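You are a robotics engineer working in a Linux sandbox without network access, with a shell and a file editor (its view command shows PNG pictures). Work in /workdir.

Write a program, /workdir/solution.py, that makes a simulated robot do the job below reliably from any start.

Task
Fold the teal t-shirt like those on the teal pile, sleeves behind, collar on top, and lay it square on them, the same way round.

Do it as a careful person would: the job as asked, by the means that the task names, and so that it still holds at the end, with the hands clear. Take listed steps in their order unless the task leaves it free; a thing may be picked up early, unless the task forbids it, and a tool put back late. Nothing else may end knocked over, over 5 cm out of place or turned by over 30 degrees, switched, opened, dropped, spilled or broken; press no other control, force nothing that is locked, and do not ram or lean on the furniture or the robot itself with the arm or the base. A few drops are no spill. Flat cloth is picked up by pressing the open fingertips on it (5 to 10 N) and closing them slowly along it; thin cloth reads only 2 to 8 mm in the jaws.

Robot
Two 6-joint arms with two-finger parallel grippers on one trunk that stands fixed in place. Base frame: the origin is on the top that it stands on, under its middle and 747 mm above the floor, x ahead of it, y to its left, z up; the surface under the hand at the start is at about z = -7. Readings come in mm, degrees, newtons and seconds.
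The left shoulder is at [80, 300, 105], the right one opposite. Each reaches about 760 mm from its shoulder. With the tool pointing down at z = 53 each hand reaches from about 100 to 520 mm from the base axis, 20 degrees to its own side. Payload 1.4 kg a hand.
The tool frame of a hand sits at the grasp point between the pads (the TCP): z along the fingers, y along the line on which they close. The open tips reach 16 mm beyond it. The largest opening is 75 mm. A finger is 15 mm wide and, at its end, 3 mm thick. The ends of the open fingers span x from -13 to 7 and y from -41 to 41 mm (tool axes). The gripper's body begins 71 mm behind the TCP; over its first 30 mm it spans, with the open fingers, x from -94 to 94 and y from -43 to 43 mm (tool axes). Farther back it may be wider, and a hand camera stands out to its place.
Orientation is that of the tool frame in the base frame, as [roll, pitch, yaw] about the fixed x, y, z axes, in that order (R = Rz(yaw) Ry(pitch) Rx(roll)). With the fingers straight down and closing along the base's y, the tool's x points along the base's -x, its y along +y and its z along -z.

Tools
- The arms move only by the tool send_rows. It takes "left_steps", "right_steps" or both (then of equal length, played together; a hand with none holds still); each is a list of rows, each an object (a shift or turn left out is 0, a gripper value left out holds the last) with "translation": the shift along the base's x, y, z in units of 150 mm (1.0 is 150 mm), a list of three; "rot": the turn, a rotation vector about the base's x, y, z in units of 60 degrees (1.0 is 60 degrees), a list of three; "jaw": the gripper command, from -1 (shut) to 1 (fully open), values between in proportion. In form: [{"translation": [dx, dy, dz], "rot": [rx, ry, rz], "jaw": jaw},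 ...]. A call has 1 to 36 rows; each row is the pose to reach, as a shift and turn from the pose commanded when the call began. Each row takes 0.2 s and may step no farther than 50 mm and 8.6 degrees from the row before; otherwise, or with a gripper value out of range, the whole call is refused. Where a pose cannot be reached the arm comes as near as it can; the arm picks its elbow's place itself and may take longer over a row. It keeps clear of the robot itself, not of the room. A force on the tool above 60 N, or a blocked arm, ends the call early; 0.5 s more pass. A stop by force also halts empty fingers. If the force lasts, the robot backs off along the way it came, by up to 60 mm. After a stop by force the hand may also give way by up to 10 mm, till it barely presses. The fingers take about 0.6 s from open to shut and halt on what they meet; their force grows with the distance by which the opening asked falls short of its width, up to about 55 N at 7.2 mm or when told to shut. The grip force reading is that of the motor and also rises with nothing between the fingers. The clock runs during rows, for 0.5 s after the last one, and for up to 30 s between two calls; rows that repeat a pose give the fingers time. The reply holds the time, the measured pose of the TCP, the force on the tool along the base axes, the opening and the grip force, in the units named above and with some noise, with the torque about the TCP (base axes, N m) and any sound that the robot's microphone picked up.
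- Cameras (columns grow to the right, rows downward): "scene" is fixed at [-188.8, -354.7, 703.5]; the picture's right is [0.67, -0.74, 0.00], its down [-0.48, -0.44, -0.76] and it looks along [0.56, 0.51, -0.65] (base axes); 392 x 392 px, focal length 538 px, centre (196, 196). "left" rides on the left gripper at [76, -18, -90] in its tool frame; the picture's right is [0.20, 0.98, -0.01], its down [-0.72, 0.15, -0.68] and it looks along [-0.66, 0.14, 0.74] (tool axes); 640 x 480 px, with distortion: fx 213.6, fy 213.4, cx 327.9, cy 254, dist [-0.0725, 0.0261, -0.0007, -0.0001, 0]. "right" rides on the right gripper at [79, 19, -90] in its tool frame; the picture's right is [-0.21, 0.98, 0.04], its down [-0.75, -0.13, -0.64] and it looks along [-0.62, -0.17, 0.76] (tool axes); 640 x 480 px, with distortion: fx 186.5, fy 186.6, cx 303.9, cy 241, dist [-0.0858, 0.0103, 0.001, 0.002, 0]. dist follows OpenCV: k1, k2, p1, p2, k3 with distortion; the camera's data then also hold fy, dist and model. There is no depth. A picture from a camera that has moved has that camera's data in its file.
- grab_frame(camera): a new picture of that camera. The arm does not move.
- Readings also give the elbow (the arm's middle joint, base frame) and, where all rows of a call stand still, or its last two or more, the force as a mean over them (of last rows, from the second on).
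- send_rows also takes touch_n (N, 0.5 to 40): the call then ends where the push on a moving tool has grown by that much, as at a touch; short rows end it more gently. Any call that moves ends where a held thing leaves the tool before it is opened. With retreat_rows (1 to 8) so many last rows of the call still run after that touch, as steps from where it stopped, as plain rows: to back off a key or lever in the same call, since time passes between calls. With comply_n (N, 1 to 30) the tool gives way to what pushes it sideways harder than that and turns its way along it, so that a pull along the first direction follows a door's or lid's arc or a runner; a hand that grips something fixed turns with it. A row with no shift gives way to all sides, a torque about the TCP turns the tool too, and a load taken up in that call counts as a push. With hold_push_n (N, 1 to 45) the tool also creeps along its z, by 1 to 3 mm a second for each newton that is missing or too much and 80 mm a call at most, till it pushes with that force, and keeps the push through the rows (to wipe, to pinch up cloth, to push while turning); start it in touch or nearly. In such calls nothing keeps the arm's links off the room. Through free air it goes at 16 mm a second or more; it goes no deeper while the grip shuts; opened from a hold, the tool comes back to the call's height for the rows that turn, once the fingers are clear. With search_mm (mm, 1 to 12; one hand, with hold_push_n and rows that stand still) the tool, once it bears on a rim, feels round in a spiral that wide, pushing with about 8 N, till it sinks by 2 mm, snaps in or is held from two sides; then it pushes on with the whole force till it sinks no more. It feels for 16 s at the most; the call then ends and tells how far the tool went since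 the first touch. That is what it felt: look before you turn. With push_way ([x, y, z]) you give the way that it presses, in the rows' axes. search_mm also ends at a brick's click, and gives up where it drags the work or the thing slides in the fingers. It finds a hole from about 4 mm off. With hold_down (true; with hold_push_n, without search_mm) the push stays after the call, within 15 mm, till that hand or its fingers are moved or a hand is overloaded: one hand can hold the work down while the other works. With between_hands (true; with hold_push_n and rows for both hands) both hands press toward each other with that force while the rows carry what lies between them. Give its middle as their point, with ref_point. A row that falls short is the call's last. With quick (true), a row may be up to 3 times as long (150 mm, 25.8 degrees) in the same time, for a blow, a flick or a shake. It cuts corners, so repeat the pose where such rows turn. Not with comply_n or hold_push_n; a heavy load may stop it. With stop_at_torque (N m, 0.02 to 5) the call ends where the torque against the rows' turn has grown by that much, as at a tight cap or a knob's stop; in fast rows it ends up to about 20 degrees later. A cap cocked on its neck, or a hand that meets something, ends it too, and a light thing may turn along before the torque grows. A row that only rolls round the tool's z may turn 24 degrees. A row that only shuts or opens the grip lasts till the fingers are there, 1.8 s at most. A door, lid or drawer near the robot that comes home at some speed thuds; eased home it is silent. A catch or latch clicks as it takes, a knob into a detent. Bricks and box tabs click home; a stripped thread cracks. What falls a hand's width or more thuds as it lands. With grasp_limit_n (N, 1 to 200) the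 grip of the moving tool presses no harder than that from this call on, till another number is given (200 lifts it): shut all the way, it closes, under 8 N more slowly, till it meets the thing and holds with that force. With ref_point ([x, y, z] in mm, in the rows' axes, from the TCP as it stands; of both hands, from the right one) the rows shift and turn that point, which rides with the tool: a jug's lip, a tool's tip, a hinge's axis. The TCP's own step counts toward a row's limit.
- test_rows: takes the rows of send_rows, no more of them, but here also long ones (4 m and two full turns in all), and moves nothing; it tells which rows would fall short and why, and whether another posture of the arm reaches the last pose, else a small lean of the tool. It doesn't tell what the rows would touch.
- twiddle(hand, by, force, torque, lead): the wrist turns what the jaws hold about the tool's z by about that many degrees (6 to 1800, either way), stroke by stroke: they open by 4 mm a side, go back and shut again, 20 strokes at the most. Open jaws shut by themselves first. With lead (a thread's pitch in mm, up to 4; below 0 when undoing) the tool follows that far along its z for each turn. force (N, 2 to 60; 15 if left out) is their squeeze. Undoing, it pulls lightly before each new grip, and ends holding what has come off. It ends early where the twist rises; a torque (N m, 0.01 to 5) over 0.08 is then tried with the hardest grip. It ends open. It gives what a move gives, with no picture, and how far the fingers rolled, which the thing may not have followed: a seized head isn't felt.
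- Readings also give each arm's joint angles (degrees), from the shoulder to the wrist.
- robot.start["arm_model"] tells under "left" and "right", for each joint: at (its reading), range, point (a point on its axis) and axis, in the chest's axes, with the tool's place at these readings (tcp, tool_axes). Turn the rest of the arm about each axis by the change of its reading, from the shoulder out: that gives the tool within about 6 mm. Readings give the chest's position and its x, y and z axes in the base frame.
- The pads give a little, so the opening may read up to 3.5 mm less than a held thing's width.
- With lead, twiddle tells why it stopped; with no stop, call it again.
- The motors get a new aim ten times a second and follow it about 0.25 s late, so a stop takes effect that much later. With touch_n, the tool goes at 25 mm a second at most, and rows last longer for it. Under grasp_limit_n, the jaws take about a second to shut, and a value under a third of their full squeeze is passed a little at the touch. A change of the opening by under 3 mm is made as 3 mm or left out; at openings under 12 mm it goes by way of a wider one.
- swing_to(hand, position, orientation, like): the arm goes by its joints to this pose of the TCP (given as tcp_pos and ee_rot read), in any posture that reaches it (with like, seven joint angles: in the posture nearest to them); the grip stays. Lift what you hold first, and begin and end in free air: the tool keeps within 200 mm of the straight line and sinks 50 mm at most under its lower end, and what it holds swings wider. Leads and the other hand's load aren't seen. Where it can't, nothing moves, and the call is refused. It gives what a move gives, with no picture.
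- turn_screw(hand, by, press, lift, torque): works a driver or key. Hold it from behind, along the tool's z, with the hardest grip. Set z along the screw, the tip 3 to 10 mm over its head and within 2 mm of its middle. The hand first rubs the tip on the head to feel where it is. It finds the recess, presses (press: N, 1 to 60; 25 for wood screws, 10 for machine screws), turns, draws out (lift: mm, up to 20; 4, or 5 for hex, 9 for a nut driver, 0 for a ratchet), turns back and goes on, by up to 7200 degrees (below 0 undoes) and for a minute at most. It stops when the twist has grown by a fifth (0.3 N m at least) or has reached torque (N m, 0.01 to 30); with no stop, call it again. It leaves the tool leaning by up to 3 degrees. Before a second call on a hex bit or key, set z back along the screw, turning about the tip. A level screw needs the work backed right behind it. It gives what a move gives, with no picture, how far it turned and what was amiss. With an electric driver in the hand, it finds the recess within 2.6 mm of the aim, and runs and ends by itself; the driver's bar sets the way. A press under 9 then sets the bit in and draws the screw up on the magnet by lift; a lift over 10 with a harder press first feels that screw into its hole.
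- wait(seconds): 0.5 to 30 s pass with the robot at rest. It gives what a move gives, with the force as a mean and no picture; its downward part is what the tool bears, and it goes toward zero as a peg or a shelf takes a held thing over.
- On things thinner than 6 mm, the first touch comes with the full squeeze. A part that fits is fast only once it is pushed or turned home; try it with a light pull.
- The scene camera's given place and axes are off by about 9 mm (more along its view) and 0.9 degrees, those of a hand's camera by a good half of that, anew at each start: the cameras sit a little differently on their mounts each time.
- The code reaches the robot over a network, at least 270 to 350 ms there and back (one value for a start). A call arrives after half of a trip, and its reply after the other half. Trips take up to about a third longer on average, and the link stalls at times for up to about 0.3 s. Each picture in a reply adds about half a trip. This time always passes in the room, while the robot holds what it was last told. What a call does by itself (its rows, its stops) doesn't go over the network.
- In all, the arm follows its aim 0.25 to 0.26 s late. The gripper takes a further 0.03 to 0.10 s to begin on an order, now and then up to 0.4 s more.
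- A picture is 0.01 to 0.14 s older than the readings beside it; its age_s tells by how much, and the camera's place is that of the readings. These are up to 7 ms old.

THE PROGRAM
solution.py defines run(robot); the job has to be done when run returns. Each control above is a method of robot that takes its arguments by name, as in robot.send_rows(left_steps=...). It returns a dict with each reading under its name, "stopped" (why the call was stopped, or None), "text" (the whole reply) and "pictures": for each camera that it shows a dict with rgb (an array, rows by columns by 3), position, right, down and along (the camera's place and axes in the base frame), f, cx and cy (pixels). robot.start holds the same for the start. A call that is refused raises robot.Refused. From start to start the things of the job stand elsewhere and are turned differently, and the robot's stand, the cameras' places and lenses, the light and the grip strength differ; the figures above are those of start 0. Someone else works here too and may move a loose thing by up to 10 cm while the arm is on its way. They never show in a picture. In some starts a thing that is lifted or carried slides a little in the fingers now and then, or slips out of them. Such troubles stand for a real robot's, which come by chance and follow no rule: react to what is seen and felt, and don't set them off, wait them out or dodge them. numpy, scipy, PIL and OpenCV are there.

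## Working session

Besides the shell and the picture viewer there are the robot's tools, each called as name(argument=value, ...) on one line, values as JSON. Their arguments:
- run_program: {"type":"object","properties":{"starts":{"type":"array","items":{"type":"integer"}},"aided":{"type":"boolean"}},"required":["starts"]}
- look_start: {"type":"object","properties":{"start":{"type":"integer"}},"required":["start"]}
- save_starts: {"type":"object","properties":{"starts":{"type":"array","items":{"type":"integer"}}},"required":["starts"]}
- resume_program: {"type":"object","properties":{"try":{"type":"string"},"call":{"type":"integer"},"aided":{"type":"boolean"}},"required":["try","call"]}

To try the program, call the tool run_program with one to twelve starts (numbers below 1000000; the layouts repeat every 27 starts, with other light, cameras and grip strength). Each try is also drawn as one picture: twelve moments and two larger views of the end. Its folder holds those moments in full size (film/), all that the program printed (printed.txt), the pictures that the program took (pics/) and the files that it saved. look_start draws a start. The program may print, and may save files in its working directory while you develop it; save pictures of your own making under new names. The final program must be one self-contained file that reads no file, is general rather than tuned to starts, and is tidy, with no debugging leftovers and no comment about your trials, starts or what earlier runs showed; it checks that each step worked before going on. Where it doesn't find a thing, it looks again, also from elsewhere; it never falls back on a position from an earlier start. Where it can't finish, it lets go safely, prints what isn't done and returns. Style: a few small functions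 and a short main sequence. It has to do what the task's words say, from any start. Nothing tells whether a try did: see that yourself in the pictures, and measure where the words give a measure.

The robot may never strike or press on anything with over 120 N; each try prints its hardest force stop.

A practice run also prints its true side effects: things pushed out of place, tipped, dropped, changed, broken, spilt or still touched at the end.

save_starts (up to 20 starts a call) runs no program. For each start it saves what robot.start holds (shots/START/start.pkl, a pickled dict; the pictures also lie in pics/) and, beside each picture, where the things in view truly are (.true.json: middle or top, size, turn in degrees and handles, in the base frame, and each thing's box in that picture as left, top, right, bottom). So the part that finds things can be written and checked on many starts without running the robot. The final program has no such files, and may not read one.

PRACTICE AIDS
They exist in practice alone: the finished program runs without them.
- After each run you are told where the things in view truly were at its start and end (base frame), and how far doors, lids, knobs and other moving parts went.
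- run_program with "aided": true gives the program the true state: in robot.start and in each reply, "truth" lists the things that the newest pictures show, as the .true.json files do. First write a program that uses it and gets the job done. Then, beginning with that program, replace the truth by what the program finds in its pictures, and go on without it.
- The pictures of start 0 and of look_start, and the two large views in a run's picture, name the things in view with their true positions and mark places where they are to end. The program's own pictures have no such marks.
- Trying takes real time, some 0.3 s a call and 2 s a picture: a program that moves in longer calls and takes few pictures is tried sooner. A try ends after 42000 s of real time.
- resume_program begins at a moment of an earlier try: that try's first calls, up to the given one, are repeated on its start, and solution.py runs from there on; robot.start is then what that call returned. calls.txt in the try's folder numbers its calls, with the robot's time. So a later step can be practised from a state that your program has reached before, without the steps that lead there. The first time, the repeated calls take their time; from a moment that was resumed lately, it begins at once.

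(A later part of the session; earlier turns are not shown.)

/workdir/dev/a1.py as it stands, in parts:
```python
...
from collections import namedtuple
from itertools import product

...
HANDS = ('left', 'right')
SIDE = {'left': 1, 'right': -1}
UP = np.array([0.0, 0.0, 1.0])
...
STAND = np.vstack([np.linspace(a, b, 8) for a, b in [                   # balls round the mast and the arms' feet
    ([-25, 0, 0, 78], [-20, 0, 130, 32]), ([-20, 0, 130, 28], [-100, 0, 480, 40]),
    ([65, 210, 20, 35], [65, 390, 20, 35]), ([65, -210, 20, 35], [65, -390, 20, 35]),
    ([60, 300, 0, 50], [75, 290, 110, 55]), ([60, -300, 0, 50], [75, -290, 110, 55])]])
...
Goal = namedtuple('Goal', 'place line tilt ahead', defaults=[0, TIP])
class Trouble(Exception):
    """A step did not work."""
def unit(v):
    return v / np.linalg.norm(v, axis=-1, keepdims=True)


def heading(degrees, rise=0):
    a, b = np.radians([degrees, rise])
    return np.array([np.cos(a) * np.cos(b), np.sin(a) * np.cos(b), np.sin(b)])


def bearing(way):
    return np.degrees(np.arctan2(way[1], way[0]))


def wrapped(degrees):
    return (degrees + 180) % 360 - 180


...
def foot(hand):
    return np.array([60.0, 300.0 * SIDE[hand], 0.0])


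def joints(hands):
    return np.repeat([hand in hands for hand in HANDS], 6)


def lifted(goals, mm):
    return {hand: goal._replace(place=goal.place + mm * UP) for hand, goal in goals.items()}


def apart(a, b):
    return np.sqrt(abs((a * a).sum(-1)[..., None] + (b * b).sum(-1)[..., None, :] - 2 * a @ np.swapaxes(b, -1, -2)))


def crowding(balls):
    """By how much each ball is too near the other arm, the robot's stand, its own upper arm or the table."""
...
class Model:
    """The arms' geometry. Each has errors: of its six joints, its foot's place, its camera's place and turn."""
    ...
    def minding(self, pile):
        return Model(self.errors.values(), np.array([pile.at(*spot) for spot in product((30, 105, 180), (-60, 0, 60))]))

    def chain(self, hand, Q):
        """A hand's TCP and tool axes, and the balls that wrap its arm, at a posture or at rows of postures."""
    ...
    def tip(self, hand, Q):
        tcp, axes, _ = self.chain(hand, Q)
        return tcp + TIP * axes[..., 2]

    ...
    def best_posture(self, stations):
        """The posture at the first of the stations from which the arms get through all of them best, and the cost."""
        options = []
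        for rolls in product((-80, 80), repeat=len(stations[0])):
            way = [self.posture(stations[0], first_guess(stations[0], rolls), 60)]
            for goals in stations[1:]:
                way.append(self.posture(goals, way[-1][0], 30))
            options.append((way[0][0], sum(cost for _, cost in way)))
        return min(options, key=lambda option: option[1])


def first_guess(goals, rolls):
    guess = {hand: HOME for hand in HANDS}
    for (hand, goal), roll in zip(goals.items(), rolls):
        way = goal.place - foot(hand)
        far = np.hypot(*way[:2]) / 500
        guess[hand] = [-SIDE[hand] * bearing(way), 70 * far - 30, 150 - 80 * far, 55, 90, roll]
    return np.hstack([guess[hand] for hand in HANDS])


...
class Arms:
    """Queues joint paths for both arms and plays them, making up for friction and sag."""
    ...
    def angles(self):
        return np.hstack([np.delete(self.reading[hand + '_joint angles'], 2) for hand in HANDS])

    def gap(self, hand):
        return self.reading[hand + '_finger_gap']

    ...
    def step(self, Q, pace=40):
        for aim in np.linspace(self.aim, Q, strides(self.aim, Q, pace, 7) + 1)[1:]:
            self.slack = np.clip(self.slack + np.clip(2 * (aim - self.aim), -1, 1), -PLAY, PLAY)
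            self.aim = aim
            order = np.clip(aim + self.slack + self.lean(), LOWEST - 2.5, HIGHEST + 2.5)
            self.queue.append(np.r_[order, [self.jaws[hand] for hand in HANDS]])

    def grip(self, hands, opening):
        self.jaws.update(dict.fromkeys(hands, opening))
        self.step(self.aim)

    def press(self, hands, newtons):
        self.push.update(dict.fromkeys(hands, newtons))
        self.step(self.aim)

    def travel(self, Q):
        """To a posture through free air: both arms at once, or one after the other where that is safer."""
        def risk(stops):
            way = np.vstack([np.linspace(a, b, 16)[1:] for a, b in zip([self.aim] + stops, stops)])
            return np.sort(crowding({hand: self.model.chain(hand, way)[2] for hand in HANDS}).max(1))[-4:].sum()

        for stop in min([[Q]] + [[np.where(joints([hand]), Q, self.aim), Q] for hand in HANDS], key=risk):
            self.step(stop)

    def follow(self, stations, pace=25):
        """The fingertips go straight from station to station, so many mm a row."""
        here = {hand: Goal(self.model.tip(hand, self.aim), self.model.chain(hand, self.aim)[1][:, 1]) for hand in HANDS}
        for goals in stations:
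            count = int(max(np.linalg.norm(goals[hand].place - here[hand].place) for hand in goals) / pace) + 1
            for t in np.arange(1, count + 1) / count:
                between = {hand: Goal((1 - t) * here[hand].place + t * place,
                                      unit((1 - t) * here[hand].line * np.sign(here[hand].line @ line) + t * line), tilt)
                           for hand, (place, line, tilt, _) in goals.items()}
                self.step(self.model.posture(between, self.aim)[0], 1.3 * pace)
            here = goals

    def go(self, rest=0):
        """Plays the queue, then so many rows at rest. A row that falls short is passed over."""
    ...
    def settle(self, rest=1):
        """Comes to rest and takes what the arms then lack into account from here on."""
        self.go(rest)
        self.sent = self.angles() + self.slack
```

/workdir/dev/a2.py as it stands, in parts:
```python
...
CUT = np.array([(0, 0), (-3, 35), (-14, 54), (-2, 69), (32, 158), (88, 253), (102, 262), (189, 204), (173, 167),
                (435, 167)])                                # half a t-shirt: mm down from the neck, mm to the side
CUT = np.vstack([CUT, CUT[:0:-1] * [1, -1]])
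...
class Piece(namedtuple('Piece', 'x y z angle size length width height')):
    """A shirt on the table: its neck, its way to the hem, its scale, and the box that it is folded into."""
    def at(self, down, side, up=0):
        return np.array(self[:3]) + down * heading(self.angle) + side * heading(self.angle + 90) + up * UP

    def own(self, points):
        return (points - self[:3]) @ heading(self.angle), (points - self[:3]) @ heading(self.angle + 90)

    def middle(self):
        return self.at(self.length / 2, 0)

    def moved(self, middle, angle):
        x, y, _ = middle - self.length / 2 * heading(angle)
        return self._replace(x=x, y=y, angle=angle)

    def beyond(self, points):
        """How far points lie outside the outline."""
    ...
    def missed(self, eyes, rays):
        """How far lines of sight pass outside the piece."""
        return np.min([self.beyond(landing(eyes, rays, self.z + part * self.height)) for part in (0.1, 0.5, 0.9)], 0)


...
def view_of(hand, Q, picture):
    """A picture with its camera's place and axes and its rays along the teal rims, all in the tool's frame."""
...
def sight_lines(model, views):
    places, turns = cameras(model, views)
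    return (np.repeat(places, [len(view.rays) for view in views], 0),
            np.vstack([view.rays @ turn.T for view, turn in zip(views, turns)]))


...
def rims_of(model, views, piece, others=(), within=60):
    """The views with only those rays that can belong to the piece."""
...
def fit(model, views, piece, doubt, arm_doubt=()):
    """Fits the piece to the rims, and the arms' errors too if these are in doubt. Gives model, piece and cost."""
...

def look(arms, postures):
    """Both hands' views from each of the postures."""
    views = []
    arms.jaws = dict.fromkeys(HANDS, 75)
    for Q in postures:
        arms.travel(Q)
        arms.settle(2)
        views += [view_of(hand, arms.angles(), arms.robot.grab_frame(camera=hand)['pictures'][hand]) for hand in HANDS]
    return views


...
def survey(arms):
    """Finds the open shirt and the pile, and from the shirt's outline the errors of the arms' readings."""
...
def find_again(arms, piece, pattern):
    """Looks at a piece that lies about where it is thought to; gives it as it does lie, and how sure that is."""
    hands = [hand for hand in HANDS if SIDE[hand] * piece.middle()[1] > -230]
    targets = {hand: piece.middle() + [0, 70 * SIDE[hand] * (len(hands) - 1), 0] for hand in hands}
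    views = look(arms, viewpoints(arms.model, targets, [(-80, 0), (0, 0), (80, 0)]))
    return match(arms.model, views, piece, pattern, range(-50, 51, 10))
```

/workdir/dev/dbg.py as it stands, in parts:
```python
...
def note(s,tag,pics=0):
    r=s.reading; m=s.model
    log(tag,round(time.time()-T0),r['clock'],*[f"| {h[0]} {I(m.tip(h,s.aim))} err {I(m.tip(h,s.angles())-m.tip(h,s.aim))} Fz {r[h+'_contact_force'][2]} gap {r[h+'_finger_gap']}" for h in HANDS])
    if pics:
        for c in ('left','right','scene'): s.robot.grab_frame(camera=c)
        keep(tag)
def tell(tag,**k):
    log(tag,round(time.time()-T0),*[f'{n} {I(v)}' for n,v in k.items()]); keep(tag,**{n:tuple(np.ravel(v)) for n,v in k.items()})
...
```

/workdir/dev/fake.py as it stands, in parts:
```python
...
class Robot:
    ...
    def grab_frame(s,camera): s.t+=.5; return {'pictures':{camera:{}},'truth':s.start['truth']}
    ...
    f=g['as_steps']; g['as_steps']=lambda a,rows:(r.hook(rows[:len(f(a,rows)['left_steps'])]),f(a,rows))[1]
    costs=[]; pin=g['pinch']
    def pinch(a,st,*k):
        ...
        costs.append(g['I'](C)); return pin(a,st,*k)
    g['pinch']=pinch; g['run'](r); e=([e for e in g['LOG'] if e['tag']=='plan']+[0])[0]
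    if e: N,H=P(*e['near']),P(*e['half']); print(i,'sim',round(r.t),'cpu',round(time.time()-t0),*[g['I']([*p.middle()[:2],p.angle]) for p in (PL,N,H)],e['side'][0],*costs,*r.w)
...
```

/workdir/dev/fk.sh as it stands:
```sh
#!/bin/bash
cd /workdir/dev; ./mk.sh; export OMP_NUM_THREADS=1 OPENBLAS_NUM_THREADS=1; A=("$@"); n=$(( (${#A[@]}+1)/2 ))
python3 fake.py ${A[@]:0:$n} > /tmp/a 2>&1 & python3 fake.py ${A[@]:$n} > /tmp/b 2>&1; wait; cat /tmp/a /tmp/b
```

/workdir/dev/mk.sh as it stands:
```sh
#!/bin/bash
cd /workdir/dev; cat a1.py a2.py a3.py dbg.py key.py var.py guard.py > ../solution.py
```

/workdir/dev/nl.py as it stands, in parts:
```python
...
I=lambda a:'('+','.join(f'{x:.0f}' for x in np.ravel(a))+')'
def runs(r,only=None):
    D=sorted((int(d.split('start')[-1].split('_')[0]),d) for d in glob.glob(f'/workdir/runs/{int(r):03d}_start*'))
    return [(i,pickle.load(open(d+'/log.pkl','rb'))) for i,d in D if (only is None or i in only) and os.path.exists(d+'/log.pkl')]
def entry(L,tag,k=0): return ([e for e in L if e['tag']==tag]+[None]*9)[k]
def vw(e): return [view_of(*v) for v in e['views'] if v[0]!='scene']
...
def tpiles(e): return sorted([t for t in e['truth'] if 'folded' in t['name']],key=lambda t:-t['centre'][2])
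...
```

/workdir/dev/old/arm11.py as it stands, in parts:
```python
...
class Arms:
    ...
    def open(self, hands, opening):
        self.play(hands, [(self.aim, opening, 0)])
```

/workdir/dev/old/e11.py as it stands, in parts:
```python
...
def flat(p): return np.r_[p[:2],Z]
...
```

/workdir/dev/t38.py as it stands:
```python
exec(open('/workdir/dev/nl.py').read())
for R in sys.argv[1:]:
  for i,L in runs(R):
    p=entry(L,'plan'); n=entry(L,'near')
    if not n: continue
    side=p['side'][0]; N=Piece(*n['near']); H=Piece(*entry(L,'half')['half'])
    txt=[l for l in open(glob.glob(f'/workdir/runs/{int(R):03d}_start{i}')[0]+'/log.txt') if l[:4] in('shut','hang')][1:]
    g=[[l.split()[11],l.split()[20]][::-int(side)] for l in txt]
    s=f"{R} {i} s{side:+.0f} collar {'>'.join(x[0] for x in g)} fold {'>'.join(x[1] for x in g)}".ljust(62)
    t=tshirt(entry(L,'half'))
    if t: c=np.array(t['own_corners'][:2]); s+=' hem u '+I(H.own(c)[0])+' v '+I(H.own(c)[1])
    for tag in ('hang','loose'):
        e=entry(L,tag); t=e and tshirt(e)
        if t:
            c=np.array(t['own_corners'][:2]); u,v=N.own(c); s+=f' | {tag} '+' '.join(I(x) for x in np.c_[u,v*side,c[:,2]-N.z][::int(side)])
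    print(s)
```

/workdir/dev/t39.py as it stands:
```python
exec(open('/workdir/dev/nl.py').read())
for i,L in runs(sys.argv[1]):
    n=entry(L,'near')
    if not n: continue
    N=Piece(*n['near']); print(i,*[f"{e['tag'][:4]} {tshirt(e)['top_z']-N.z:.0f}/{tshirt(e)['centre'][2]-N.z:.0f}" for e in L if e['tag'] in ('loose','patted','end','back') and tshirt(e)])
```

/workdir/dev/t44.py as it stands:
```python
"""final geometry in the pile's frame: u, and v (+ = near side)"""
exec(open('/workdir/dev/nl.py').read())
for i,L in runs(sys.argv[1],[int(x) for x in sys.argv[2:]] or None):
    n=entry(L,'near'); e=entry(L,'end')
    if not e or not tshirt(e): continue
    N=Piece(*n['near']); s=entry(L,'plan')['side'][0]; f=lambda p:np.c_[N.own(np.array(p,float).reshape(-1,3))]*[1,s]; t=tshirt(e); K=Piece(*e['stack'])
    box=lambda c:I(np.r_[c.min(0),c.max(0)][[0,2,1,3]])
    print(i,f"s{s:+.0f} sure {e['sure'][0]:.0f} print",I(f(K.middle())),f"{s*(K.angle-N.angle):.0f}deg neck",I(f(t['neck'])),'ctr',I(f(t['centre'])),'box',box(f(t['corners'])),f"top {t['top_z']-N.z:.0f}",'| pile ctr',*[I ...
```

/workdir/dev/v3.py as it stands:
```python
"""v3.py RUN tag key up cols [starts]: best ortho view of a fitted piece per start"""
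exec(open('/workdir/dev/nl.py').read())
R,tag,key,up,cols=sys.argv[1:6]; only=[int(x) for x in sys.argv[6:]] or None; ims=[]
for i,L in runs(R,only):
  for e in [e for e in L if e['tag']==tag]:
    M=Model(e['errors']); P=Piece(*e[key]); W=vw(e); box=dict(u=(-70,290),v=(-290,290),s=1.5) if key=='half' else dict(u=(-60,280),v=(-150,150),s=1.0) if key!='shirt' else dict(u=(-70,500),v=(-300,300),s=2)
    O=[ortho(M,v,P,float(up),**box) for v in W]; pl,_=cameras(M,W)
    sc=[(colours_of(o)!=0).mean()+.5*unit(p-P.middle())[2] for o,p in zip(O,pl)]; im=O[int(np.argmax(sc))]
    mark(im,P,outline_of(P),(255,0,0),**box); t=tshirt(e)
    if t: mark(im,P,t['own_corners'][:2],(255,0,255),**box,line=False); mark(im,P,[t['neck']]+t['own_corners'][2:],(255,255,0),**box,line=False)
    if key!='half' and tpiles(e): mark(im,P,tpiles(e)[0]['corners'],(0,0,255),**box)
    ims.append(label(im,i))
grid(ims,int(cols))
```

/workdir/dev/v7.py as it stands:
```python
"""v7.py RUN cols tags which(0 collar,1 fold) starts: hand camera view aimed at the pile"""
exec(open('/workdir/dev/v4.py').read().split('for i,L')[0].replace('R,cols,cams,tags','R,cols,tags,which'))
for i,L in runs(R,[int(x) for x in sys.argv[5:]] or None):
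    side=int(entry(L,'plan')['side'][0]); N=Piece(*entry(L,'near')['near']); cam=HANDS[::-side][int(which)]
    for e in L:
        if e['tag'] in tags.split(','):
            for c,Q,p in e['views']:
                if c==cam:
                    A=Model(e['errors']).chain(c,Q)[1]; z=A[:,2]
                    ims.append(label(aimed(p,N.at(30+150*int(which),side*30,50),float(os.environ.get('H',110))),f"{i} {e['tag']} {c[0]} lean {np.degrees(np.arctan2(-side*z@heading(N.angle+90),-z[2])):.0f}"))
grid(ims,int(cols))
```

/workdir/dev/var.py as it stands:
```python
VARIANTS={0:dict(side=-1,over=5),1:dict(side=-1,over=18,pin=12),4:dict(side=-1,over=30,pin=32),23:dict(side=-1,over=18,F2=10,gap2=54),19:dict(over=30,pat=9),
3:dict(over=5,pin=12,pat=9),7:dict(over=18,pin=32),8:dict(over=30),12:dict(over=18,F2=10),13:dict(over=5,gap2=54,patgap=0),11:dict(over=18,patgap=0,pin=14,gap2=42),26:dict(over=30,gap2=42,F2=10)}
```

```bash
cd /workdir/dev; cat > t45.py <<'E'
exec(open('/workdir/dev/nl.py').read())
for i,L in runs(20):
    n=entry(L,'near'); N=Piece(*n['near']); M=Model(n['errors']); W=vw(n); H=Piece(*entry(L,'half')['half'])
    f=lambda p:np.c_[N.own(np.array(p,float).reshape(-1,3))]; box=lambda c:I(np.r_[c.min(0),c.max(0)][[0,2,1,3]])
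    R=rims_of(M,W,N,[H],30); F=fit(M,R,N,Piece(10,10,0,0,0,10,10,0))[1]
    print(i,'fit',I(f(F[:3])),I([F.length,F.width]),'true top',box(f(tpiles(n)[0]['corners'])),'low',box(f(tpiles(n)[-1]['corners'])),I(f(tpiles(n)[0]['centre'])))
E
OMP_NUM_THREADS=1 python t45.py;  OMP_NUM_THREADS=1 python v3.py 20 near near 28 6
```

```text
0 fit (9,4) (212,175) true top (12,215,-84,100) low (13,224,-85,99) (101,7)
1 fit (7,-1) (211,173) true top (14,218,-91,92) low (15,224,-92,92) (103,2)
3 fit (-2,4) (210,173) true top (13,217,-76,106) low (15,228,-77,108) (102,10)
4 fit (9,7) (212,175) true top (5,214,-80,102) low (5,223,-81,103) (99,8)
7 fit (1,5) (212,173) true top (12,217,-84,98) low (15,228,-85,99) (102,4)
8 fit (-0,5) (210,172) true top (12,217,-89,94) low (15,228,-90,95) (102,-0)
11 fit (-2,1) (210,173) true top (3,211,-89,92) low (3,223,-89,93) (95,-1)
12 fit (-1,5) (207,171) true top (11,219,-91,93) low (12,230,-91,93) (103,-3)
13 fit (4,6) (209,175) true top (9,218,-82,100) low (11,228,-83,101) (101,4)
19 fit (15,3) (210,178) true top (12,220,-78,106) low (8,228,-80,104) (103,7)
23 fit (5,10) (212,175) true top (14,223,-75,107) low (15,232,-76,107) (107,12)
26 fit (-1,6) (212,176) true top (13,211,-84,102) low (21,225,-86,102) (100,8)
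```

View /workdir/dev/m.png

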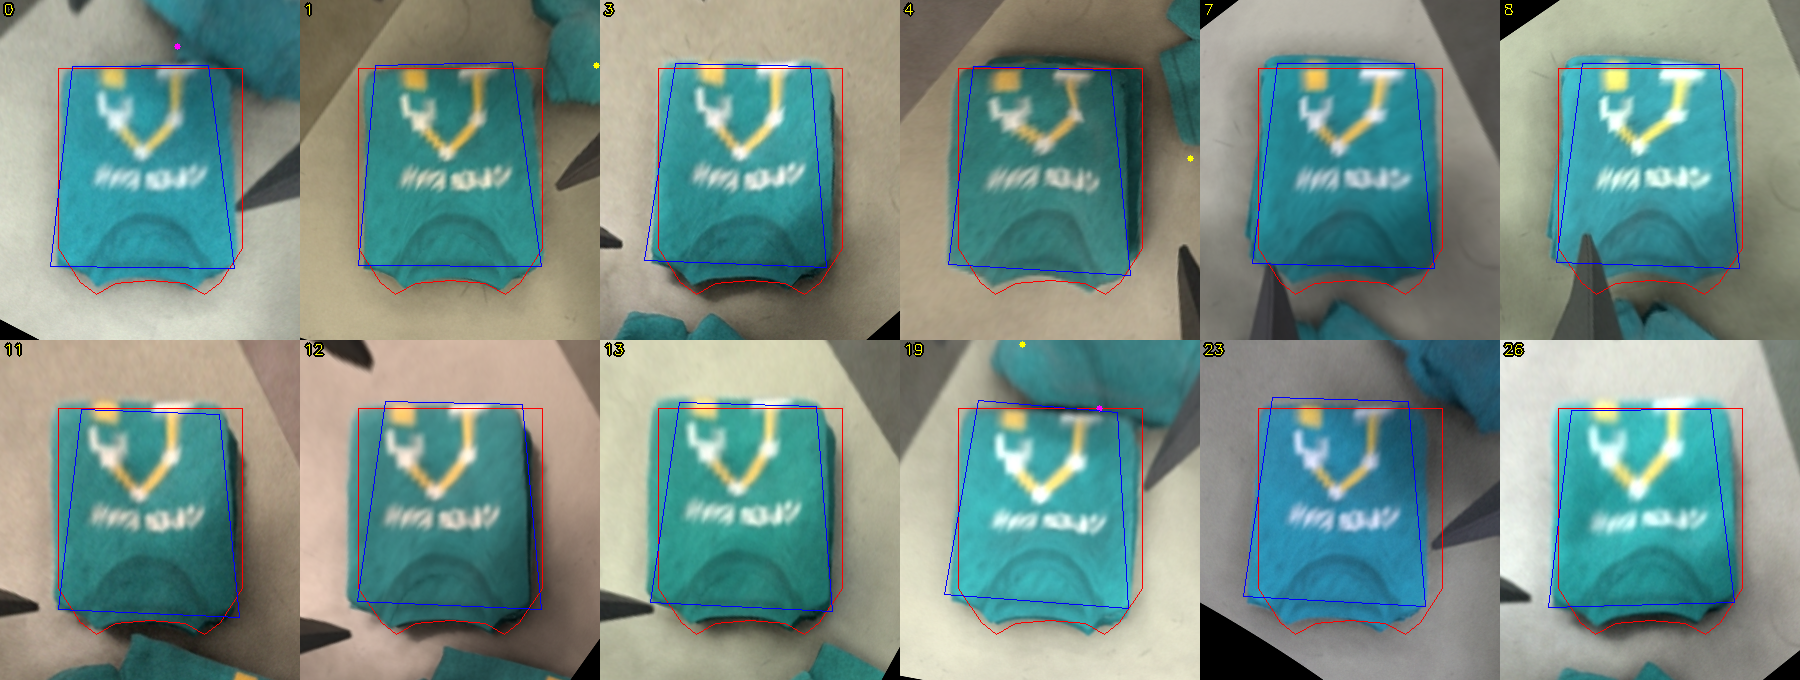

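```bash
cd /workdir/dev; cp a1.py old/a1_020.py; cp a2.py old/a2_020.py; cp a3.py old/a3_020.py; python - <<'E'
s=open('a1.py').read()
s=s.replace('''        for rolls in product((-80, 80), repeat=len(stations[0])):
            way''','''        for rolls in product(*[rolls_for(hand, goal) for hand, goal in stations[0].items()]):
            way''')
s=s.replace('''def first_guess(goals, rolls):''','''def rolls_for(hand, goal):
    """The wrist rolls that about give the goal's line."""
    roll = SIDE[hand] * (bearing(goal.line) - bearing(goal.place - foot(hand)) - 90) % 180
    return [0.8 * option for option in (roll, roll - 180) if abs(option) < 150]


def first_guess(goals, rolls):''')
old=s[s.index("    def travel(self, Q):"):s.index("    def follow(")]
new='''    def travel(self, Q):
        """To a posture through free air: straight, arm after arm or with the arms swung apart, as is safest."""
        def risk(stops):
            way = np.vstack([np.linspace(a, b, 20)[1:] for a, b in zip([self.aim] + stops, stops)])
            balls = {hand: self.model.chain(hand, way)[2] for hand in HANDS}
            lowest = min(self.model.tip(hand, way)[:, 2].min() for hand in HANDS)
            return crowding(balls).max(0).sum() + 3 * max(95 - lowest, 0) + 3 * len(stops)

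        swing = np.tile([25, 0, 0, 0, 0, 0], 2)
        routes = [[Q], [self.aim - swing, Q - swing, Q]] + [[np.where(joints([hand]), Q, self.aim), Q] for hand in HANDS]
        for stop in min(routes, key=risk):
            self.step(stop)

'''
s=s.replace(old,new)
open('a1.py','w').write(s)

s=open('a2.py').read()
s=s.replace('''def look(arms, postures):
    """Both hands' views from each of the postures."""
''','''def glance(arms):
    return [view_of(hand, arms.angles(), arms.robot.grab_frame(camera=hand)['pictures'][hand]) for hand in HANDS]


def strayed(arms, *pieces):
    """What part of the teal rims that the hands now see close by lies well outside the pieces."""
    eyes, rays = sight_lines(arms.model, glance(arms))
    off = np.min([piece.missed(eyes, rays) for piece in pieces], 0)[unit(rays)[:, 2] < -0.5]
    return np.sum((off > 20) & (off < 130)) / (np.sum(off < 130) + 20)


def look(arms, postures):
    """Both hands' views from each of the postures."""
''').replace('''        views += [view_of(hand, arms.angles(), arms.robot.grab_frame(camera=hand)['pictures'][hand]) for hand in HANDS]
''','''        views += glance(arms)
''').replace("[0, 70 * SIDE[hand] * (len(hands) - 1), 0]","[0, 85 * SIDE[hand] * (len(hands) - 1), 0]")
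open('a2.py','w').write(s)
E
cat > a3.py <<'E'


# ---------------------------------------------------------------- the job

V = dict(drag=25, H=240, gap1=40, gap2=46, F2=10.5, t2=0, uc=32, uf=22, ridge=92, loop=12, over=30, z0=310, lean=35, dc=13, df=21, longer=6, pin=20, pat=9, patgap=30, spin=0.95)


def by_waist(shirt, fold, back, up, taut=8):
    """Goals for hands that hold the shirt's two sides at the half fold, so far back toward the collar and up."""
    return {hand: Goal(shirt.at(fold - back, side * (140 * shirt.size + taut), up), heading(shirt.angle), 0.2 * side)
            for hand, side in SIDE.items()}


def by_ridge(piece, side, out, up, lean=0, more=0):
    """Goals for hands that hold both ends of a side fold, so far out from the piece's middle line and up."""
    ends = [(V['uc'] - V['t2'], out, -0.3), (piece.length - V['uf'] + V['t2'], out + more, 0.22)][::-side]
    return {hand: Goal(piece.at(down, side * out, up), heading(piece.angle - side * 90, lean), side * tilt)
            for hand, (down, out, tilt) in zip(HANDS, ends)}


def tilted(*stations):
    """The stations with each hand tilted away from its arm's foot all along, if it has to reach far at the first."""
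    tilts = {}
    for hand, (place, line, tilt, _) in stations[0][0].items():
        way = place - foot(hand)
        tilts[hand] = np.interp(np.hypot(*way[:2]), (470, 640), (tilt, 0.72 * np.sign(np.cross(line, UP) @ way)))
    return [[{hand: goals[hand]._replace(tilt=tilts[hand]) for hand in HANDS} for goals in part] for part in stations]


def halving(shirt, half):
    """The stations of the half fold: pinch, lift, lay, leave."""
    fold, H, drag = half.length - 3, V['H'], V['drag']
    drape = (217, 205), (146, 160), (78, 100), (42, 50), (20, 16)
    return tilted([by_waist(shirt, fold, 0, 0, 0)],
                  [by_waist(shirt, fold, 5, 35, 4), by_waist(shirt, fold, 60, H), by_waist(half, fold, 225 + drag, H)],
                  [by_waist(half, fold, back + drag * up / 200, up) for back, up in drape] + [by_waist(half, fold, 17, 9, 4)],
                  [by_waist(half, fold, -10, 22, 4), by_waist(half, fold, -14, 110, 4)])


def laying(half, pile, side):
    """The stations of the side folds onto the pile: pinch, lift, reach over, come back, leave."""
    top = Piece(*pile.at(3, 6, pile.height), *pile[3:])._replace(length=half.length)
    edge, take, lean, over, ridge = pile.width / 2 - 2, V['gap2'] / 2 + 3, V['lean'], V['over'], V['ridge']
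    hang, flap = ridge + 167 * half.size - take, 167 * half.size - edge - V['loop']
    end, more = edge - take + V['dc'] - 3, V['df'] - V['dc']
    return tilted([by_ridge(half, side, ridge, 0)],
                  [by_ridge(half, side, ridge - 6, 35), by_ridge(half, side, 20, 170, 15), by_ridge(top, side, 70, V['z0'], 45)],
                  [by_ridge(top, side, flap - edge + 10, hang + 12, 45), by_ridge(top, side, -edge - over, hang - flap - over + 5, 50)],
                  [by_ridge(top, side, -25 - over / 2, 100, 45), by_ridge(top, side, end - 42, 52, lean),
                   by_ridge(top, side, end - 12, 28, lean, more), by_ridge(top, side, end, 15, lean, more)],
                  [by_ridge(top, side, end + 32, 32, lean, more), by_ridge(top, side, end + 45, 95, lean, more)])


def milestones(stations):
    return [lifted(stations[0][0], 95)] + 2 * stations[0] + [part[-1] for part in stations[1:-1]]


def outline_of(piece):
    return np.array([piece.at(min(down, piece.length), np.clip(side, -piece.width / 2, piece.width / 2))
                     for down, side in piece.size * CUT])


def reaches(goals):
    return np.array([np.hypot(*(goal.place - foot(hand))[:2]) for hand, goal in goals.items()])


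def on_table(piece, shirt, pile):
    """Whether a piece stays on the part of the table that the shirt and the pile were seen to lie on."""
    known = np.vstack([outline_of(shirt), outline_of(pile), [shirt.at(*spot) for spot in product((50, 400), (-400, 400))]])
    table = cv2.convexHull(known[:, :2].astype(np.float32))
    return min(cv2.pointPolygonTest(table, point[:2].tolist(), True) for point in outline_of(piece)) > -25


def half_places(shirt, pile, near, side):
    """For each of several turns, the free place for the half-folded shirt that is most easily reached."""
    def strain(half):
        stations = [by_waist(half, half.length, back, 0) for back in (0, 250)] + 2 * [by_ridge(half, side, 90, 0)]
        return sum(((reaches(goals) - 400) ** 4).sum() for goals in stations)

    def free(half):
        swept = half.at(*np.mgrid[-45:101:70, -240:241:40].reshape(2, -1, 1))
        gaps = (min(other.beyond(outline_of(half)).min(), half.beyond(outline_of(other)).min()) for other in (pile, near))
        return (apart(swept, STAND[:, :3]) - STAND[:, 3]).min() > 20 and min(gaps) > 0 and on_table(half, shirt, pile)

    shape = shirt._replace(length=pile.length + V['longer'], height=12)
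    for turn in range(0, 57, 14):
        places = [shape.moved(np.array([x, y, 0]), side * turn) for x, y in product(range(300, 500, 15), range(-300, 0, 15))]
        yield from islice(filter(free, sorted(places, key=strain)), 1)


def plan(model, shirt, pile):
    """Where to lay the half-folded shirt, where to draw the pile, and which of their sides then faces the robot."""
    side, options = V.get('side', 1 if pile.angle > -25 else -1), []
    angle = max(pile.angle, 80) if side > 0 else min(pile.angle, -50)
    spots = [pile.moved(np.array([x, y, 0]), angle) for y, x in product((180, 140), (420, 395, 370))]
    for near in spots + [pile]:
        if on_table(near, shirt, pile) and min(options, default=[np.inf])[0] > 150:
            options += [(model.minding(pile).best_posture(milestones(halving(shirt, half)))[1] + (half.angle - shirt.angle) ** 2 / 50
                         + model.minding(near).best_posture(milestones(laying(half, near, side)))[1], half, near, side)
                        for half in half_places(shirt, pile, near, side)]
    if not options:
        raise Trouble('there is no room to fold the t-shirt')
    return min(options)[1:]


def hover(arms, stations, opening):
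    arms.jaws = dict.fromkeys(HANDS, opening)
    arms.travel(arms.model.best_posture(milestones(stations))[0])
    arms.settle()


def rub(arms, hands, newtons, openings):
    """Moves the fingertips along what they press on."""
    for jog, opening in enumerate(openings):
        arms.push.update(dict.fromkeys(hands, newtons + 0.5 * (1 - jog % 2)))
        arms.grip(hands, opening)


def pinch(arms, goals, opening, newtons, least):
    """Presses the open fingertips on the cloth and closes them slowly; a hand that got too little tries again."""
    for height, pace in ((35, 20), (16, 8)):
        arms.follow([lifted(goals, height)], pace)
        arms.settle()
    arms.follow([lifted(goals, 3)], 6)
    for part in (0.25, 0.5, 0.75, 1):
        arms.press(goals, part * newtons)
    hands, closing = HANDS, np.r_[np.linspace(opening, 13, opening // 8), 0]
    for more in (0, 2, 4):
        rub(arms, hands, newtons + more, closing)
        arms.go(2)
        note(arms, 'shut')
        hands = [hand for hand in HANDS if arms.gap(hand) < least]
        if not hands:
            arms.push = dict.fromkeys(HANDS, 0)
            return
    raise Trouble('the fingers did not get hold of the cloth')


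def fold_in_half(arms, shirt, half, pile):
    take, lift, lay, leave = stations = halving(shirt, half)
    hover(arms, stations, V['gap1'])
    tell('hover', strayed=100 * strayed(arms, shirt, pile))
    pinch(arms, take[0], V['gap1'], 5, 2.3)
    arms.follow(lift, 22)
    arms.settle(3)
    note(arms, 'up', 1)
    arms.follow(lay, 20)
    arms.grip(HANDS, 25)
    arms.follow(leave)
    arms.go()


def lay_on_pile(arms, half, pile, side):
    take, lift, over, back, leave = stations = laying(half, pile, side)
    hover(arms, stations, V['gap2'])
    tell('hover', strayed=100 * strayed(arms, half, pile))
    pinch(arms, take[0], V['gap2'], V['F2'], 3.6)
    arms.follow(lift, 22)
    arms.settle(2)
    note(arms, 'hang', 1)
    for goals in over:
        arms.follow([goals], 15)
        arms.settle()
        note(arms, 'over')
    for part in (back[:2], back[2:]):
        arms.follow(part, 15)
        arms.settle()
    note(arms, 'laid', 1)
    arms.grip(HANDS, 28)
    arms.follow(leave)
    arms.go()


def draw_pile(arms, pile, near):
    """Slides the pile with the open fingertips pressed on its middle."""
    way, turn = near.middle() - pile.middle(), near.angle - pile.angle
    way, turn = way + 18 * unit(way + 1e-9 * heading(0)), 1.1 * turn
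    paths = [[{'left': Goal(pile.middle() + part * way + pile.height * UP, heading(pile.angle + part * turn + across))}
              for part in np.linspace(0, 1, 5)] for across in (0, 90)]
    (Q, _), path = min(((arms.model.best_posture([lifted(path[0], 70)] + path), path) for path in paths), key=lambda option: option[0][1])
    arms.travel(Q)
    arms.follow([lifted(path[0], 30)], 20)
    arms.settle()
    arms.follow(path[:1], 10)
    for newtons in (4, 8):
        arms.press(['left'], newtons)
    arms.follow(path[1:], 14)
    arms.go(1)
    note(arms, 'slid')
    arms.press(['left'], 0)
    arms.follow([lifted(path[-1], 80)])
    arms.go()


def push_pile(arms, near, home):
    """Pushes the pile along an arc with the open fingertips against its lowest shirt."""
    way = home.middle() - near.middle()
    chord = np.linalg.norm(way)
    turn = np.clip(wrapped(home.angle - near.angle), -0.7 * chord, 0.7 * chord)
    course = bearing(way) - turn / 2
    behind = course + 180 + 45 * turn / chord

    def station(part, clear=0):
        tips = []
        for aside in (-19, 19):
            radius = (abs(heading(behind + aside - near.angle)[:2] * 2 / [near.length, near.width]) ** 6).sum() ** (-1 / 6)
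            tips.append((radius + clear) * heading(behind + aside + V['spin'] * part * turn))
        gone = chord * part * np.sinc(part * turn / 360) / np.sinc(turn / 360) * heading(course + part * turn / 2)
        return {'left': Goal(near.middle() + gone + np.mean(tips, 0) + 9 * UP, unit(tips[0] - tips[1]), 0.25)}

    path = [station(part, -12) for part in np.linspace(0, 1, 7)]
    arms.travel(arms.model.best_posture([lifted(station(0, 35), 100)] + path[::3])[0])
    arms.follow([lifted(station(0, 35), 25)], 20)
    arms.settle()
    arms.follow([station(0, 35)], 7)
    arms.follow(path, 12)
    arms.go()
    note(arms, 'pushed', 1)
    arms.follow([station(1, 30), lifted(station(1, 40), 110)])
    arms.go()


def pat(arms, stack, side):
    """Presses the folds flat."""
    for out in (V['pin'] - stack.width / 2, 0, stack.width / 2 - 24):
        goals = by_ridge(stack, side, out, stack.height)
        arms.jaws = dict.fromkeys(HANDS, V['patgap'])
        arms.follow([lifted(goals, 80)])
        arms.follow([lifted(goals, -12)], 14)
        arms.press(HANDS, V['pat'])
        arms.go(1)
        arms.push = dict.fromkeys(HANDS, 0)
        arms.follow([lifted(goals, 80)])
    arms.go()


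def run(robot):
    arms = Arms(robot)
    shirt, pile, pattern = survey(arms)
    half, near, side = plan(arms.model, shirt, pile)
    free = arms.model
    arms.model = free.minding(pile)
    tell('plan', shirt=shirt, pile=pile, near=near, half=half, side=side)
    fold_in_half(arms, shirt, half, pile)
    half, sure = find_again(arms, half, pattern)
    tell('half', half=half, sure=100 * sure)
    if near != pile:
        draw_pile(arms, pile, near)
        near, sure = find_again(arms, near, pattern)
        near = near._replace(height=pile.height)
    tell('near', near=near, sure=100 * sure)
    arms.model = free.minding(near)
    lay_on_pile(arms, half, near, side)
    note(arms, 'loose', 1)
    stack = near._replace(height=near.height + 16, length=half.length)
    pat(arms, stack, side)
    stack, sure = find_again(arms, stack, pattern)
    tell('end', stack=stack, sure=100 * sure)
    arms.model = free
    for _ in range(3):
        if np.linalg.norm(stack.middle() - pile.middle()) > 18:
            push_pile(arms, stack, pile)
            stack, sure = find_again(arms, stack.moved(pile.middle(), pile.angle), pattern)
            tell('back', stack=stack, sure=100 * sure)
E
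sed -i 's/^from itertools import product/from itertools import islice, product/' a1.py; echo "VARIANTS={}" > var.py; cat fakemore.py; echo "g.update(strayed=lambda *a:0)" >> fakemore.py; time ./fk.sh 0 1 3 4 5 9 10 11 16 17 18 19 23 26
```

```text
crash
0 sim 54 cpu 10 (387,331,-5) (395,180,80) (375,-150,28) 1
0 CRASH Traceback (most recent call last):
  File "<string>", line 850, in run
  File "<string>", line 788, in run
  File "<string>", line 687, in fold_in_half
  File "/workdir/dev/fake.py", line 41, in pinch
    Q,_=a.model.best_posture(g['milestones'](st)); C=[]
                             ~~~~~~~~~~~~~~~^^^^
  File "<string>", line 599, in milestones
KeyError: 0


crash
1 sim 54 cpu 6 (399,407,-11) (420,180,80) (375,-150,28) 1
1 CRASH Traceback (most recent call last):
  File "<string>", line 850, in run
  File "<string>", line 788, in run
  File "<string>", line 687, in fold_in_half
  File "/workdir/dev/fake.py", line 41, in pinch
    Q,_=a.model.best_posture(g['milestones'](st)); C=[]
                             ~~~~~~~~~~~~~~~^^^^
  File "<string>", line 599, in milestones
KeyError: 0


crash
3 sim 52 cpu 29 (426,491,26) (395,180,80) (375,-120,42) 1
3 CRASH Traceback (most recent call last):
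  File "<string>", line 850, in run
  File "<string>", line 788, in run
  File "<string>", line 687, in fold_in_half
  File "/workdir/dev/fake.py", line 41, in pinch
    Q,_=a.model.best_posture(g['milestones'](st)); C=[]
                             ~~~~~~~~~~~~~~~^^^^
  File "<string>", line 599, in milestones
KeyError: 0


crash
4 sim 55 cpu 25 (327,422,-5) (395,140,80) (330,-180,28) 1
4 CRASH Traceback (most recent call last):
  File "<string>", line 850, in run
  File "<string>", line 788, in run
  File "<string>", line 687, in fold_in_half
  File "/workdir/dev/fake.py", line 41, in pinch
    Q,_=a.model.best_posture(g['milestones'](st)); C=[]
                             ~~~~~~~~~~~~~~~^^^^
  File "<string>", line 599, in milestones
KeyError: 0


crash
5 sim 53 cpu 21 (598,207,-51) (370,180,-51) (345,-105,-56) -1
5 CRASH Traceback (most recent call last):
  File "<string>", line 850, in run
  File "<string>", line 788, in run
  File "<string>", line 687, in fold_in_half
  File "/workdir/dev/fake.py", line 41, in pinch
    Q,_=a.model.best_posture(g['milestones'](st)); C=[]
                             ~~~~~~~~~~~~~~~^^^^
  File "<string>", line 599, in milestones
KeyError: 0


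crash
9 sim 55 cpu 35 (362,438,48) (395,180,80) (375,-120,42) 1
9 CRASH Traceback (most recent call last):
  File "<string>", line 850, in run
  File "<string>", line 788, in run
  File "<string>", line 687, in fold_in_half
  File "/workdir/dev/fake.py", line 41, in pinch
    Q,_=a.model.best_posture(g['milestones'](st)); C=[]
                             ~~~~~~~~~~~~~~~^^^^
  File "<string>", line 599, in milestones
KeyError: 0


crash
10 sim 54 cpu 35 (402,437,-14) (395,180,80) (375,-120,42) 1
10 CRASH Traceback (most recent call last):
  File "<string>", line 850, in run
  File "<string>", line 788, in run
  File "<string>", line 687, in fold_in_half
  File "/workdir/dev/fake.py", line 41, in pinch
    Q,_=a.model.best_posture(g['milestones'](st)); C=[]
                             ~~~~~~~~~~~~~~~^^^^
  File "<string>", line 599, in milestones
KeyError: 0


crash
11 sim 53 cpu 37 (426,245,8) (420,140,80) (375,-165,42) 1
11 CRASH Traceback (most recent call last):
  File "<string>", line 850, in run
  File "<string>", line 788, in run
  File "<string>", line 687, in fold_in_half
  File "/workdir/dev/fake.py", line 41, in pinch
    Q,_=a.model.best_posture(g['milestones'](st)); C=[]
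                             ~~~~~~~~~~~~~~~^^^^
  File "<string>", line 599, in milestones
KeyError: 0


crash
16 sim 52 cpu 6 (258,46,56) (258,46,56) (450,-240,56) 1
16 CRASH Traceback (most recent call last):
  File "<string>", line 850, in run
  File "<string>", line 788, in run
  File "<string>", line 687, in fold_in_half
  File "/workdir/dev/fake.py", line 41, in pinch
    Q,_=a.model.best_posture(g['milestones'](st)); C=[]
                             ~~~~~~~~~~~~~~~^^^^
  File "<string>", line 599, in milestones
KeyError: 0


crash
17 sim 54 cpu 6 (471,273,-3) (420,180,80) (360,-135,28) 1
17 CRASH Traceback (most recent call last):
  File "<string>", line 850, in run
  File "<string>", line 788, in run
  File "<string>", line 687, in fold_in_half
  File "/workdir/dev/fake.py", line 41, in pinch
    Q,_=a.model.best_posture(g['milestones'](st)); C=[]
                             ~~~~~~~~~~~~~~~^^^^
  File "<string>", line 599, in milestones
KeyError: 0


crash
18 sim 55 cpu 29 (474,358,2) (420,140,80) (330,-135,42) 1
18 CRASH Traceback (most recent call last):
  File "<string>", line 850, in run
  File "<string>", line 788, in run
  File "<string>", line 687, in fold_in_half
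  File "/workdir/dev/fake.py", line 41, in pinch
    Q,_=a.model.best_posture(g['milestones'](st)); C=[]
                             ~~~~~~~~~~~~~~~^^^^
  File "<string>", line 599, in milestones
KeyError: 0


crash
19 sim 55 cpu 30 (378,412,-70) (370,180,-70) (375,-90,-42) -1
19 CRASH Traceback (most recent call last):
  File "<string>", line 850, in run
  File "<string>", line 788, in run
  File "<string>", line 687, in fold_in_half
  File "/workdir/dev/fake.py", line 41, in pinch
    Q,_=a.model.best_posture(g['milestones'](st)); C=[]
                             ~~~~~~~~~~~~~~~^^^^
  File "<string>", line 599, in milestones
KeyError: 0


crash
23 sim 54 cpu 11 (462,398,-11) (395,180,80) (375,-150,28) 1
23 CRASH Traceback (most recent call last):
  File "<string>", line 850, in run
  File "<string>", line 788, in run
  File "<string>", line 687, in fold_in_half
  File "/workdir/dev/fake.py", line 41, in pinch
    Q,_=a.model.best_posture(g['milestones'](st)); C=[]
                             ~~~~~~~~~~~~~~~^^^^
  File "<string>", line 599, in milestones
KeyError: 0


crash
26 sim 54 cpu 6 (411,438,64) (420,180,80) (360,-135,28) 1
26 CRASH Traceback (most recent call last):
  File "<string>", line 850, in run
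  File "<string>", line 788, in run
  File "<string>", line 687, in fold_in_half
  File "/workdir/dev/fake.py", line 41, in pinch
    Q,_=a.model.best_posture(g['milestones'](st)); C=[]
                             ~~~~~~~~~~~~~~~^^^^
  File "<string>", line 599, in milestones
KeyError: 0


real	2m43.032s
user	4m44.987s
sys	0m1.017s
```

```bash
cd /workdir/dev; sed -i "s/pin=g\['pinch'\]/pin=g['hover']/; s/g\['pinch'\]=pinch/g['hover']=pinch/; s/\[-700:\]/[-170:].replace('\\\\n','|')/" fake.py; time ./fk.sh 0 3 4 5 10 11 16 18 19 26
```

```text
0 sim 230 cpu 16 (387,331,-5) (395,180,80) (375,-150,28) 1 (0,36,3) (12,7,2,7)
3 sim 235 cpu 34 (426,491,26) (395,180,80) (375,-120,42) 1 (0,28,32) (17,10,5,18) 141s:PILE-10l5
4 sim 232 cpu 31 (327,422,-5) (395,140,80) (330,-180,28) 1 (0,70,2) (5,5,2,3) 134s:23floor0.4 134s:PILE-11l4
5 sim 238 cpu 26 (598,207,-51) (370,180,-51) (345,-105,-56) -1 (0,11,134) (3,23,3,27) 100s:PILE-5l4 167s:43floor1.4
10 sim 232 cpu 41 (402,437,-14) (395,180,80) (375,-120,42) 1 (0,27,32) (17,10,5,18) 137s:PILE-10l5
11 sim 224 cpu 41 (426,245,8) (420,140,80) (375,-165,42) 1 (0,45,27) (27,5,1,3) 132s:PILE-36l4 135s:PILE-22l4
16 sim 171 cpu 11 (258,46,56) (258,46,56) (450,-240,56) 1 (28,19,48) (8,47,2,32) 56s:34floor0.5 99s:53floor0.4
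18 sim 233 cpu 35 (474,358,2) (420,140,80) (330,-135,42) 1 (0,47,2) (27,9,5,18) 140s:PILE-12l5
19 sim 233 cpu 35 (378,412,-70) (370,180,-70) (375,-90,-42) -1 (0,30,110) (3,3,2,5)
26 sim 229 cpu 11 (411,438,64) (420,180,80) (360,-135,28) 1 (0,33,2) (6,7,1,3) 132s:PILE-11l4
real	2m29.677s
user	4m40.293s
sys	0m0.964s
```

```bash
cd /workdir/dev; echo "VARIANTS={2:dict(t2=4),6:dict(uc=26),10:dict(gap2=42),18:dict(lean=50),25:dict(pat=12),4:dict(drag=10)}" > var.py; sed -i "s/(V\['uc'\] - V\['t2'\], out, -0.3), (piece.length - V\['uf'\] + V\['t2'\], out + more, 0.22)/(V['uc'] - V['t2'] * (up > 0), out, -0.3), (piece.length - V['uf'] + V['t2'] * (up > 0), out + more, 0.22)/" a3.py; ./fk.sh 2 18
```

```text
2 sim 227 cpu 37 (431,335,-6) (420,180,80) (375,-135,42) 1 (0,33,30) (16,7,1,1) 133s:PILE-30l4 137s:PILE-20l4
18 sim 234 cpu 35 (474,358,2) (420,140,80) (330,-135,42) 1 (0,47,2) (27,9,5,28) 140s:PILE-12l5
```

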